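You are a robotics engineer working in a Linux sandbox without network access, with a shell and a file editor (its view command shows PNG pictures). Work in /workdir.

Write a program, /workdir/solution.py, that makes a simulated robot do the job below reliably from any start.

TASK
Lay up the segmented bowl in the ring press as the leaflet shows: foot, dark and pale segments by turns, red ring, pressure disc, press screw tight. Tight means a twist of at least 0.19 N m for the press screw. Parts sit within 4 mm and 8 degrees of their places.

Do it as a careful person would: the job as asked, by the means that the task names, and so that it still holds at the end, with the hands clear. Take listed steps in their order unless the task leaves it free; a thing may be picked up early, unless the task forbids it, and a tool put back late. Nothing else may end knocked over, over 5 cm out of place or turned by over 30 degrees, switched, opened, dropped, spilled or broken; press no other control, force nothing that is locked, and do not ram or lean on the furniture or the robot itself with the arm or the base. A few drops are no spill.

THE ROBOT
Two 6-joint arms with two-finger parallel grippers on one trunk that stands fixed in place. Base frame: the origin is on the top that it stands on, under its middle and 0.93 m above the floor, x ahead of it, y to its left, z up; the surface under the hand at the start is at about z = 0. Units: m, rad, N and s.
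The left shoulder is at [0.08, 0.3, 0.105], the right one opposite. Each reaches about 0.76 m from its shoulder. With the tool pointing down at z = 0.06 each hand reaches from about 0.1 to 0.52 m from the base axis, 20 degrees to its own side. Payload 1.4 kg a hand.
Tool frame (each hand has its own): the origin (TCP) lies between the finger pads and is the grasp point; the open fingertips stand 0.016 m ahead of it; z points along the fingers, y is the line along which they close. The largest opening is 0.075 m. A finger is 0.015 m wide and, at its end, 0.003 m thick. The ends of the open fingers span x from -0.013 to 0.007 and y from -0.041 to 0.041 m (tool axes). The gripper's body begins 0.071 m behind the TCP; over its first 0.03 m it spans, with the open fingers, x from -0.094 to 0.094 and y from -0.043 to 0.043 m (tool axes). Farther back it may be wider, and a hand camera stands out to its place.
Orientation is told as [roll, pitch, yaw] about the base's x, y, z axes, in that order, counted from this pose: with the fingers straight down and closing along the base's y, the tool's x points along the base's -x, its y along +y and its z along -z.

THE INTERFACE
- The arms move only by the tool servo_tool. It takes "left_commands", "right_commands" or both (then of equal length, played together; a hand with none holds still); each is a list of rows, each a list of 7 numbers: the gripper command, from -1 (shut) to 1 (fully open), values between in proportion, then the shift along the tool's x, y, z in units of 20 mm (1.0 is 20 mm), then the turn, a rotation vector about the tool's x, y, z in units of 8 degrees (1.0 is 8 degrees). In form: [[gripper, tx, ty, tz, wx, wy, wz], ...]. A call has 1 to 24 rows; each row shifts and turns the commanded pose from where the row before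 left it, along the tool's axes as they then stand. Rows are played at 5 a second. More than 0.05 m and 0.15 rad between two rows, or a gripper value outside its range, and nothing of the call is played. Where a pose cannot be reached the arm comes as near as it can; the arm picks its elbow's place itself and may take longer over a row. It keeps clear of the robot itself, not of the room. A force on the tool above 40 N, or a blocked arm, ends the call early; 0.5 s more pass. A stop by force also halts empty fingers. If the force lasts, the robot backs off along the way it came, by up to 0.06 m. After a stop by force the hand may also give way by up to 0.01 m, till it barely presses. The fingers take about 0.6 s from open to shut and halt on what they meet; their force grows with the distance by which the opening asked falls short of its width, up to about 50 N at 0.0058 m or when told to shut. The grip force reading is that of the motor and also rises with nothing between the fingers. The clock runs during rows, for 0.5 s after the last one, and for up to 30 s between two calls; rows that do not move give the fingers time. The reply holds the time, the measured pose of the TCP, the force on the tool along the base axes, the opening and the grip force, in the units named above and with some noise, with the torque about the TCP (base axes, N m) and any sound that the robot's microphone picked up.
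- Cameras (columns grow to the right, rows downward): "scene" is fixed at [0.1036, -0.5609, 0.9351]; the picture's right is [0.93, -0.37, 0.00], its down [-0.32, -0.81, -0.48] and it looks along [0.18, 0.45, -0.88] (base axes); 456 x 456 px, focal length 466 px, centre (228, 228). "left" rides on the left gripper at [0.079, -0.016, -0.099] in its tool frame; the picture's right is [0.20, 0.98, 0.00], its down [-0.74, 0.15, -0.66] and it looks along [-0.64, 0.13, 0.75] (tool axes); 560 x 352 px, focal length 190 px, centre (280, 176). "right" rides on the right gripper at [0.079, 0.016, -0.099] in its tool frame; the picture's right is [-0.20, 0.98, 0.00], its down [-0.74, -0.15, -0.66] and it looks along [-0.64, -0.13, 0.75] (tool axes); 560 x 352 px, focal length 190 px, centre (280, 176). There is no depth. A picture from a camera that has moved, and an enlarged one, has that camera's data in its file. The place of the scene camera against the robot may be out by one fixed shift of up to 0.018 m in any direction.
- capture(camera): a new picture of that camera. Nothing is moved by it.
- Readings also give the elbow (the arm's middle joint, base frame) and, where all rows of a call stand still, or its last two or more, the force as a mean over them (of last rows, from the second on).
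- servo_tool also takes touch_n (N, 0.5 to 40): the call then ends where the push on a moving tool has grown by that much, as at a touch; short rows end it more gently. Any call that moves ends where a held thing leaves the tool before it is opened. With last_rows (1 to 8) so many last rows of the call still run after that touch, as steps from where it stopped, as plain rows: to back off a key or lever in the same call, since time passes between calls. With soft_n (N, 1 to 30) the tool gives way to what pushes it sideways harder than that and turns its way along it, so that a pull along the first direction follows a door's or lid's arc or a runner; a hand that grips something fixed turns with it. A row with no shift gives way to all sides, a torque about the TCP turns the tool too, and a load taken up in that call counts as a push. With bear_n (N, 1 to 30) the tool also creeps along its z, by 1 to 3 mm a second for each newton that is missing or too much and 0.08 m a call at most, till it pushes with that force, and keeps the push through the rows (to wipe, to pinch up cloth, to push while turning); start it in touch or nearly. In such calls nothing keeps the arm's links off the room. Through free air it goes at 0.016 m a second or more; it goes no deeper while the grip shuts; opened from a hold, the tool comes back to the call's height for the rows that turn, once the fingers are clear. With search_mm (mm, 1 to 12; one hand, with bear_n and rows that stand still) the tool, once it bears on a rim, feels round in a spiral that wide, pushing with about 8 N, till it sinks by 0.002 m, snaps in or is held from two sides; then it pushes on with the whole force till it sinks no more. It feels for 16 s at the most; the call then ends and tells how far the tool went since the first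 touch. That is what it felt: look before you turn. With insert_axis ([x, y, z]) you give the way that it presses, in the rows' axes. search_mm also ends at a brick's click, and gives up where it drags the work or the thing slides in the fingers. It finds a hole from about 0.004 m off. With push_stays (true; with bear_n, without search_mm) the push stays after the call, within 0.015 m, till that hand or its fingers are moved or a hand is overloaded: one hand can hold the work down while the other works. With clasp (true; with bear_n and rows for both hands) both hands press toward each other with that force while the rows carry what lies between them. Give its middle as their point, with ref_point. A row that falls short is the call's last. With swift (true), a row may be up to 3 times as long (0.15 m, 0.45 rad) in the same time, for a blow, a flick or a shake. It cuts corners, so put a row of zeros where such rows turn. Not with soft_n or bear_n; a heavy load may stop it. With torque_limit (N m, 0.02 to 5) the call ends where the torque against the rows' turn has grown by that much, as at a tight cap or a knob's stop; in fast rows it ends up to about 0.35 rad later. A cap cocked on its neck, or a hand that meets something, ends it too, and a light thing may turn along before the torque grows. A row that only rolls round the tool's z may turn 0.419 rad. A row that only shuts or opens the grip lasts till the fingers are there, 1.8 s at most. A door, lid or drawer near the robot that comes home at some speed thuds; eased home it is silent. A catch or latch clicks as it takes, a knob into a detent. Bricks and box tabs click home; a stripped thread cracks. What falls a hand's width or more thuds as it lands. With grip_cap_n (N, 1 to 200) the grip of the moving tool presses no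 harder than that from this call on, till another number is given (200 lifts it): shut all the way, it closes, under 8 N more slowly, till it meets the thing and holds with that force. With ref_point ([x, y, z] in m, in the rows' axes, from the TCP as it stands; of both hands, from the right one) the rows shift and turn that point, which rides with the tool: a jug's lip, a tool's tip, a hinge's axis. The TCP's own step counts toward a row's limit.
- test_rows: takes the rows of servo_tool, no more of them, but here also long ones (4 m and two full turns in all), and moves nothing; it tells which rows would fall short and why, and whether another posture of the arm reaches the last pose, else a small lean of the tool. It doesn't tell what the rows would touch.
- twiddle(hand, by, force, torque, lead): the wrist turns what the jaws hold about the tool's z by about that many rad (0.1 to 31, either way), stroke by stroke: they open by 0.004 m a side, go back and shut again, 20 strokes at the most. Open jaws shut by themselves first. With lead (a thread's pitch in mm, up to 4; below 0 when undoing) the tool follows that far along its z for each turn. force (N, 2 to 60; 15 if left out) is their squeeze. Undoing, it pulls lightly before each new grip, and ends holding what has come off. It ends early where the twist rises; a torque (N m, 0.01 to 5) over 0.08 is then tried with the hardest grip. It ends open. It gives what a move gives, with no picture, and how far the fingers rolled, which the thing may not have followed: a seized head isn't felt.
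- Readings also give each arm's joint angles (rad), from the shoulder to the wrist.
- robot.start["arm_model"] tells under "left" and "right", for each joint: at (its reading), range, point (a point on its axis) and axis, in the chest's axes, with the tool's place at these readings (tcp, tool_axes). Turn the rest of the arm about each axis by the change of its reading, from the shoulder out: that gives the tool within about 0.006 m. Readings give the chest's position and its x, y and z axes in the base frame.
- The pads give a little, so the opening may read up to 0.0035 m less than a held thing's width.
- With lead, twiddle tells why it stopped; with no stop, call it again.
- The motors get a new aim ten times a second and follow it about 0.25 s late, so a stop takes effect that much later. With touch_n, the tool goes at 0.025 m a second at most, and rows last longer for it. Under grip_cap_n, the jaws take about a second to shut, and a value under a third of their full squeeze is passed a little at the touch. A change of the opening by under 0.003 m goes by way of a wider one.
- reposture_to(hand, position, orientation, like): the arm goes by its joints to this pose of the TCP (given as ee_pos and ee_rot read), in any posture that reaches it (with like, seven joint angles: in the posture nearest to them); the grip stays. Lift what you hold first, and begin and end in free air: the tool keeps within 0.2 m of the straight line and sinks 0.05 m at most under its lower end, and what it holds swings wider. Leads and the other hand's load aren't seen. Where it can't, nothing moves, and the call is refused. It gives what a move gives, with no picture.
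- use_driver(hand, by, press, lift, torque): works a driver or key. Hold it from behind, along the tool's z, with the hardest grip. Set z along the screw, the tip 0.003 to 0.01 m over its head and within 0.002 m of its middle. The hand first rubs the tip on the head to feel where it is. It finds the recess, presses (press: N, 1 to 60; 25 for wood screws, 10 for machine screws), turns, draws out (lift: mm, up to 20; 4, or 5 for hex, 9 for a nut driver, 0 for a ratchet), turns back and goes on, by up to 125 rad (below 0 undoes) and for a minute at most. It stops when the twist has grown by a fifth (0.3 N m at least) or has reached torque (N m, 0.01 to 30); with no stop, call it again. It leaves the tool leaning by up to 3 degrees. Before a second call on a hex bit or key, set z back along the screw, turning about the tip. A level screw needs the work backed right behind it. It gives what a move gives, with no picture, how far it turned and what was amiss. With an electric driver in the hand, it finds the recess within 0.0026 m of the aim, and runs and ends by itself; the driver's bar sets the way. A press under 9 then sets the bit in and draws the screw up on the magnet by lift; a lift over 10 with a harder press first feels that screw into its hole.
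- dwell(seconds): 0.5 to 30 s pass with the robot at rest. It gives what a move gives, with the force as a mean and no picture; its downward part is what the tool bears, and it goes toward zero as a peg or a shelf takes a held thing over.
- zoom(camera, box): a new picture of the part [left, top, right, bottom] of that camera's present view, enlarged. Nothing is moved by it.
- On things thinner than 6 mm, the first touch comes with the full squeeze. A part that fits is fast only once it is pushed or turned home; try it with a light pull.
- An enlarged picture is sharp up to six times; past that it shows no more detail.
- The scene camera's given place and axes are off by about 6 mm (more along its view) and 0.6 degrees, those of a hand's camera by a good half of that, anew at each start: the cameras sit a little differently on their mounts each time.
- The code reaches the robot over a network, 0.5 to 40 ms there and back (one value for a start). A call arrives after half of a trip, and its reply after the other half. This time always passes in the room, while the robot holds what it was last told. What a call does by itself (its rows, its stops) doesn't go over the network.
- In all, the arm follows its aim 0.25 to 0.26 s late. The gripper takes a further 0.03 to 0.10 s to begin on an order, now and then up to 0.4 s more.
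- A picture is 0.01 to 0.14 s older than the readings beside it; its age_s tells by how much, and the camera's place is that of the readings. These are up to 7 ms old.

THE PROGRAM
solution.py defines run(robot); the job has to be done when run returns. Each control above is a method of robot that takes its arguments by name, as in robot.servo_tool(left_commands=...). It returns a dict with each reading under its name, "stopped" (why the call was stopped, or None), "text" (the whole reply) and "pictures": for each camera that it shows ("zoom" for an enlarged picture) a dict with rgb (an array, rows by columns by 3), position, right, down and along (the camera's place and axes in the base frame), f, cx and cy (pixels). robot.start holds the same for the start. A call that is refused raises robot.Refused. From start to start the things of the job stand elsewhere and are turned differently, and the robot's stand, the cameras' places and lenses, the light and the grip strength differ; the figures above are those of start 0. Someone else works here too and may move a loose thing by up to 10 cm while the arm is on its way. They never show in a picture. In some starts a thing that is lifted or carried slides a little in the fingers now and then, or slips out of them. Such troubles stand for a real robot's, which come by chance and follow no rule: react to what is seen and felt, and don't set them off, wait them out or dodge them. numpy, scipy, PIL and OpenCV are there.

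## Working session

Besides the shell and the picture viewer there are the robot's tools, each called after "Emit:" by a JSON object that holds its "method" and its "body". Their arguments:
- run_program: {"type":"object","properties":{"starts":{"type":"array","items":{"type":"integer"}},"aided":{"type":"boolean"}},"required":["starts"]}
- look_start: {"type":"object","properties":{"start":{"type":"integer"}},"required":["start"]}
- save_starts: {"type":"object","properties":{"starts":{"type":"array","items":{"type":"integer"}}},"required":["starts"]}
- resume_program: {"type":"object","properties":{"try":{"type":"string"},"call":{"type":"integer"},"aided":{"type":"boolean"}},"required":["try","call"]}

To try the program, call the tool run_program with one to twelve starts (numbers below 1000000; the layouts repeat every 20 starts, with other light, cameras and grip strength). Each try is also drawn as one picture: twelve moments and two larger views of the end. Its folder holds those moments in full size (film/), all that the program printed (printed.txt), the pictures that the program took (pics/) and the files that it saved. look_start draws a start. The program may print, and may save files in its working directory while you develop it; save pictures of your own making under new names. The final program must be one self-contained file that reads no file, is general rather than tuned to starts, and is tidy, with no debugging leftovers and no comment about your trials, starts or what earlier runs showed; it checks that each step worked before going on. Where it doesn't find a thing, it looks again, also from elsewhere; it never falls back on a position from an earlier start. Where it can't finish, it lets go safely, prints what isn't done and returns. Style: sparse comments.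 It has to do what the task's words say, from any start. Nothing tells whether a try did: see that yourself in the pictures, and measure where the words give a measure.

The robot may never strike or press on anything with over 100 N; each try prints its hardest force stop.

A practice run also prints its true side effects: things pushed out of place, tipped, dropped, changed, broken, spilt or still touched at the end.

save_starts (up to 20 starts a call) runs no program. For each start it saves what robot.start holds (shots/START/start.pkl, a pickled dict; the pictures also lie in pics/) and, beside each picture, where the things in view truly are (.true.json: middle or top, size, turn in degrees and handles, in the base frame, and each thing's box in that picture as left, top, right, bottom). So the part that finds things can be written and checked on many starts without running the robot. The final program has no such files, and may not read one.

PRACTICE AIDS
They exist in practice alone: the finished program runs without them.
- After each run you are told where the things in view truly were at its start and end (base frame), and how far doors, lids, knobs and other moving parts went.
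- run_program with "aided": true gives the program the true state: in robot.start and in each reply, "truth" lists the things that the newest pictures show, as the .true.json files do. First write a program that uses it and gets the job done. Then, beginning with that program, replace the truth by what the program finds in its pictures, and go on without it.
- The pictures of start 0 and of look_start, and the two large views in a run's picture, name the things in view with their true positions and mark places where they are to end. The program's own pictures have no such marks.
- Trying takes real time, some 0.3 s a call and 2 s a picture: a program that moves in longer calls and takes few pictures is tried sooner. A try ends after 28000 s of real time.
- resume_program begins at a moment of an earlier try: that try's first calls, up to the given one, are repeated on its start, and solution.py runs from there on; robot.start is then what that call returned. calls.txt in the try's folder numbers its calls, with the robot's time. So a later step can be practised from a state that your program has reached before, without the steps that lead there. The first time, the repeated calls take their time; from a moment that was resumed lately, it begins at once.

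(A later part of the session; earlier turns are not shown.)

Emit:
{"method": "run_program", "body": {"starts": [0]}}

```text
start 0: the program ran to its end; ended at 170 s after 110 calls; force stops 0; side effects: none; picture: runs/010_start0/film.png
truly, at the start (base frame, m): eight-sided bowl foot middle [0.443, 0.14, 0.018], turned 93.0 degrees; walnut bowl segment middle [0.188, 0.055, 0.013], turned 101.0 degrees; maple bowl segment middle [0.265, 0.23, 0.025], turned -90.0 degrees; walnut bowl segment middle [0.227, 0.344, 0.025], turned -139.0 degrees; maple bowl segment middle [0.29, 0.141, 0.025], turned -2.0 degrees; walnut bowl segment middle [0.335, 0.23, 0.025], turned -90.0 degrees; maple bowl segment middle [0.335, 0.315, 0.025], turned -90.0 degrees; walnut bowl segment middle [0.405, 0.236, 0.025], turned -90.0 degrees; maple bowl segment middle [0.43, 0.311, 0.025], turned 93.0 degrees; red bowl segment middle [0.178, -0.149, 0.013], turned 22.0 degrees; red bowl segment middle [0.269, -0.239, 0.025], turned 123.0 degrees; red bowl segment middle [0.182, -0.294, 0.013], turned 44.0 degrees; red bowl segment middle [0.241, -0.431, 0.013], turned 62.0 degrees; red bowl segment middle [0.358, -0.152, 0.025], turned 0.0 degrees; red bowl segment middle [0.358, -0.217, 0.025], turned 0.0 degrees; red bowl segment middle [0.358, -0.282, 0.025], turned 0.0 degrees
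truly, at the end (base frame, m): eight-sided bowl foot middle [0.443, 0.14, 0.018], turned 93.0 degrees; walnut bowl segment middle [0.188, 0.055, 0.013], turned 101.0 degrees; maple bowl segment middle [0.265, 0.23, 0.025], turned -90.0 degrees; walnut bowl segment middle [0.227, 0.344, 0.025], turned -139.0 degrees; maple bowl segment middle [0.29, 0.141, 0.025], turned -2.0 degrees; walnut bowl segment middle [0.335, 0.23, 0.025], turned -90.0 degrees; maple bowl segment middle [0.335, 0.315, 0.025], turned -90.0 degrees; walnut bowl segment middle [0.405, 0.236, 0.025], turned -90.0 degrees; maple bowl segment middle [0.43, 0.311, 0.025], turned 93.0 degrees; red bowl segment middle [0.269, -0.239, 0.025], turned 123.0 degrees; red bowl segment middle [0.182, -0.294, 0.013], turned 44.0 degrees; red bowl segment middle [0.241, -0.431, 0.013], turned 62.0 degrees; red bowl segment middle [0.358, -0.152, 0.025], turned 0.0 degrees; red bowl segment middle [0.358, -0.217, 0.025], turned 0.0 degrees; red bowl segment middle [0.358, -0.282, 0.025], turned 0.0 degrees; red bowl segment middle [0.349, -0.421, 0.013], turned -147.0 degrees
```

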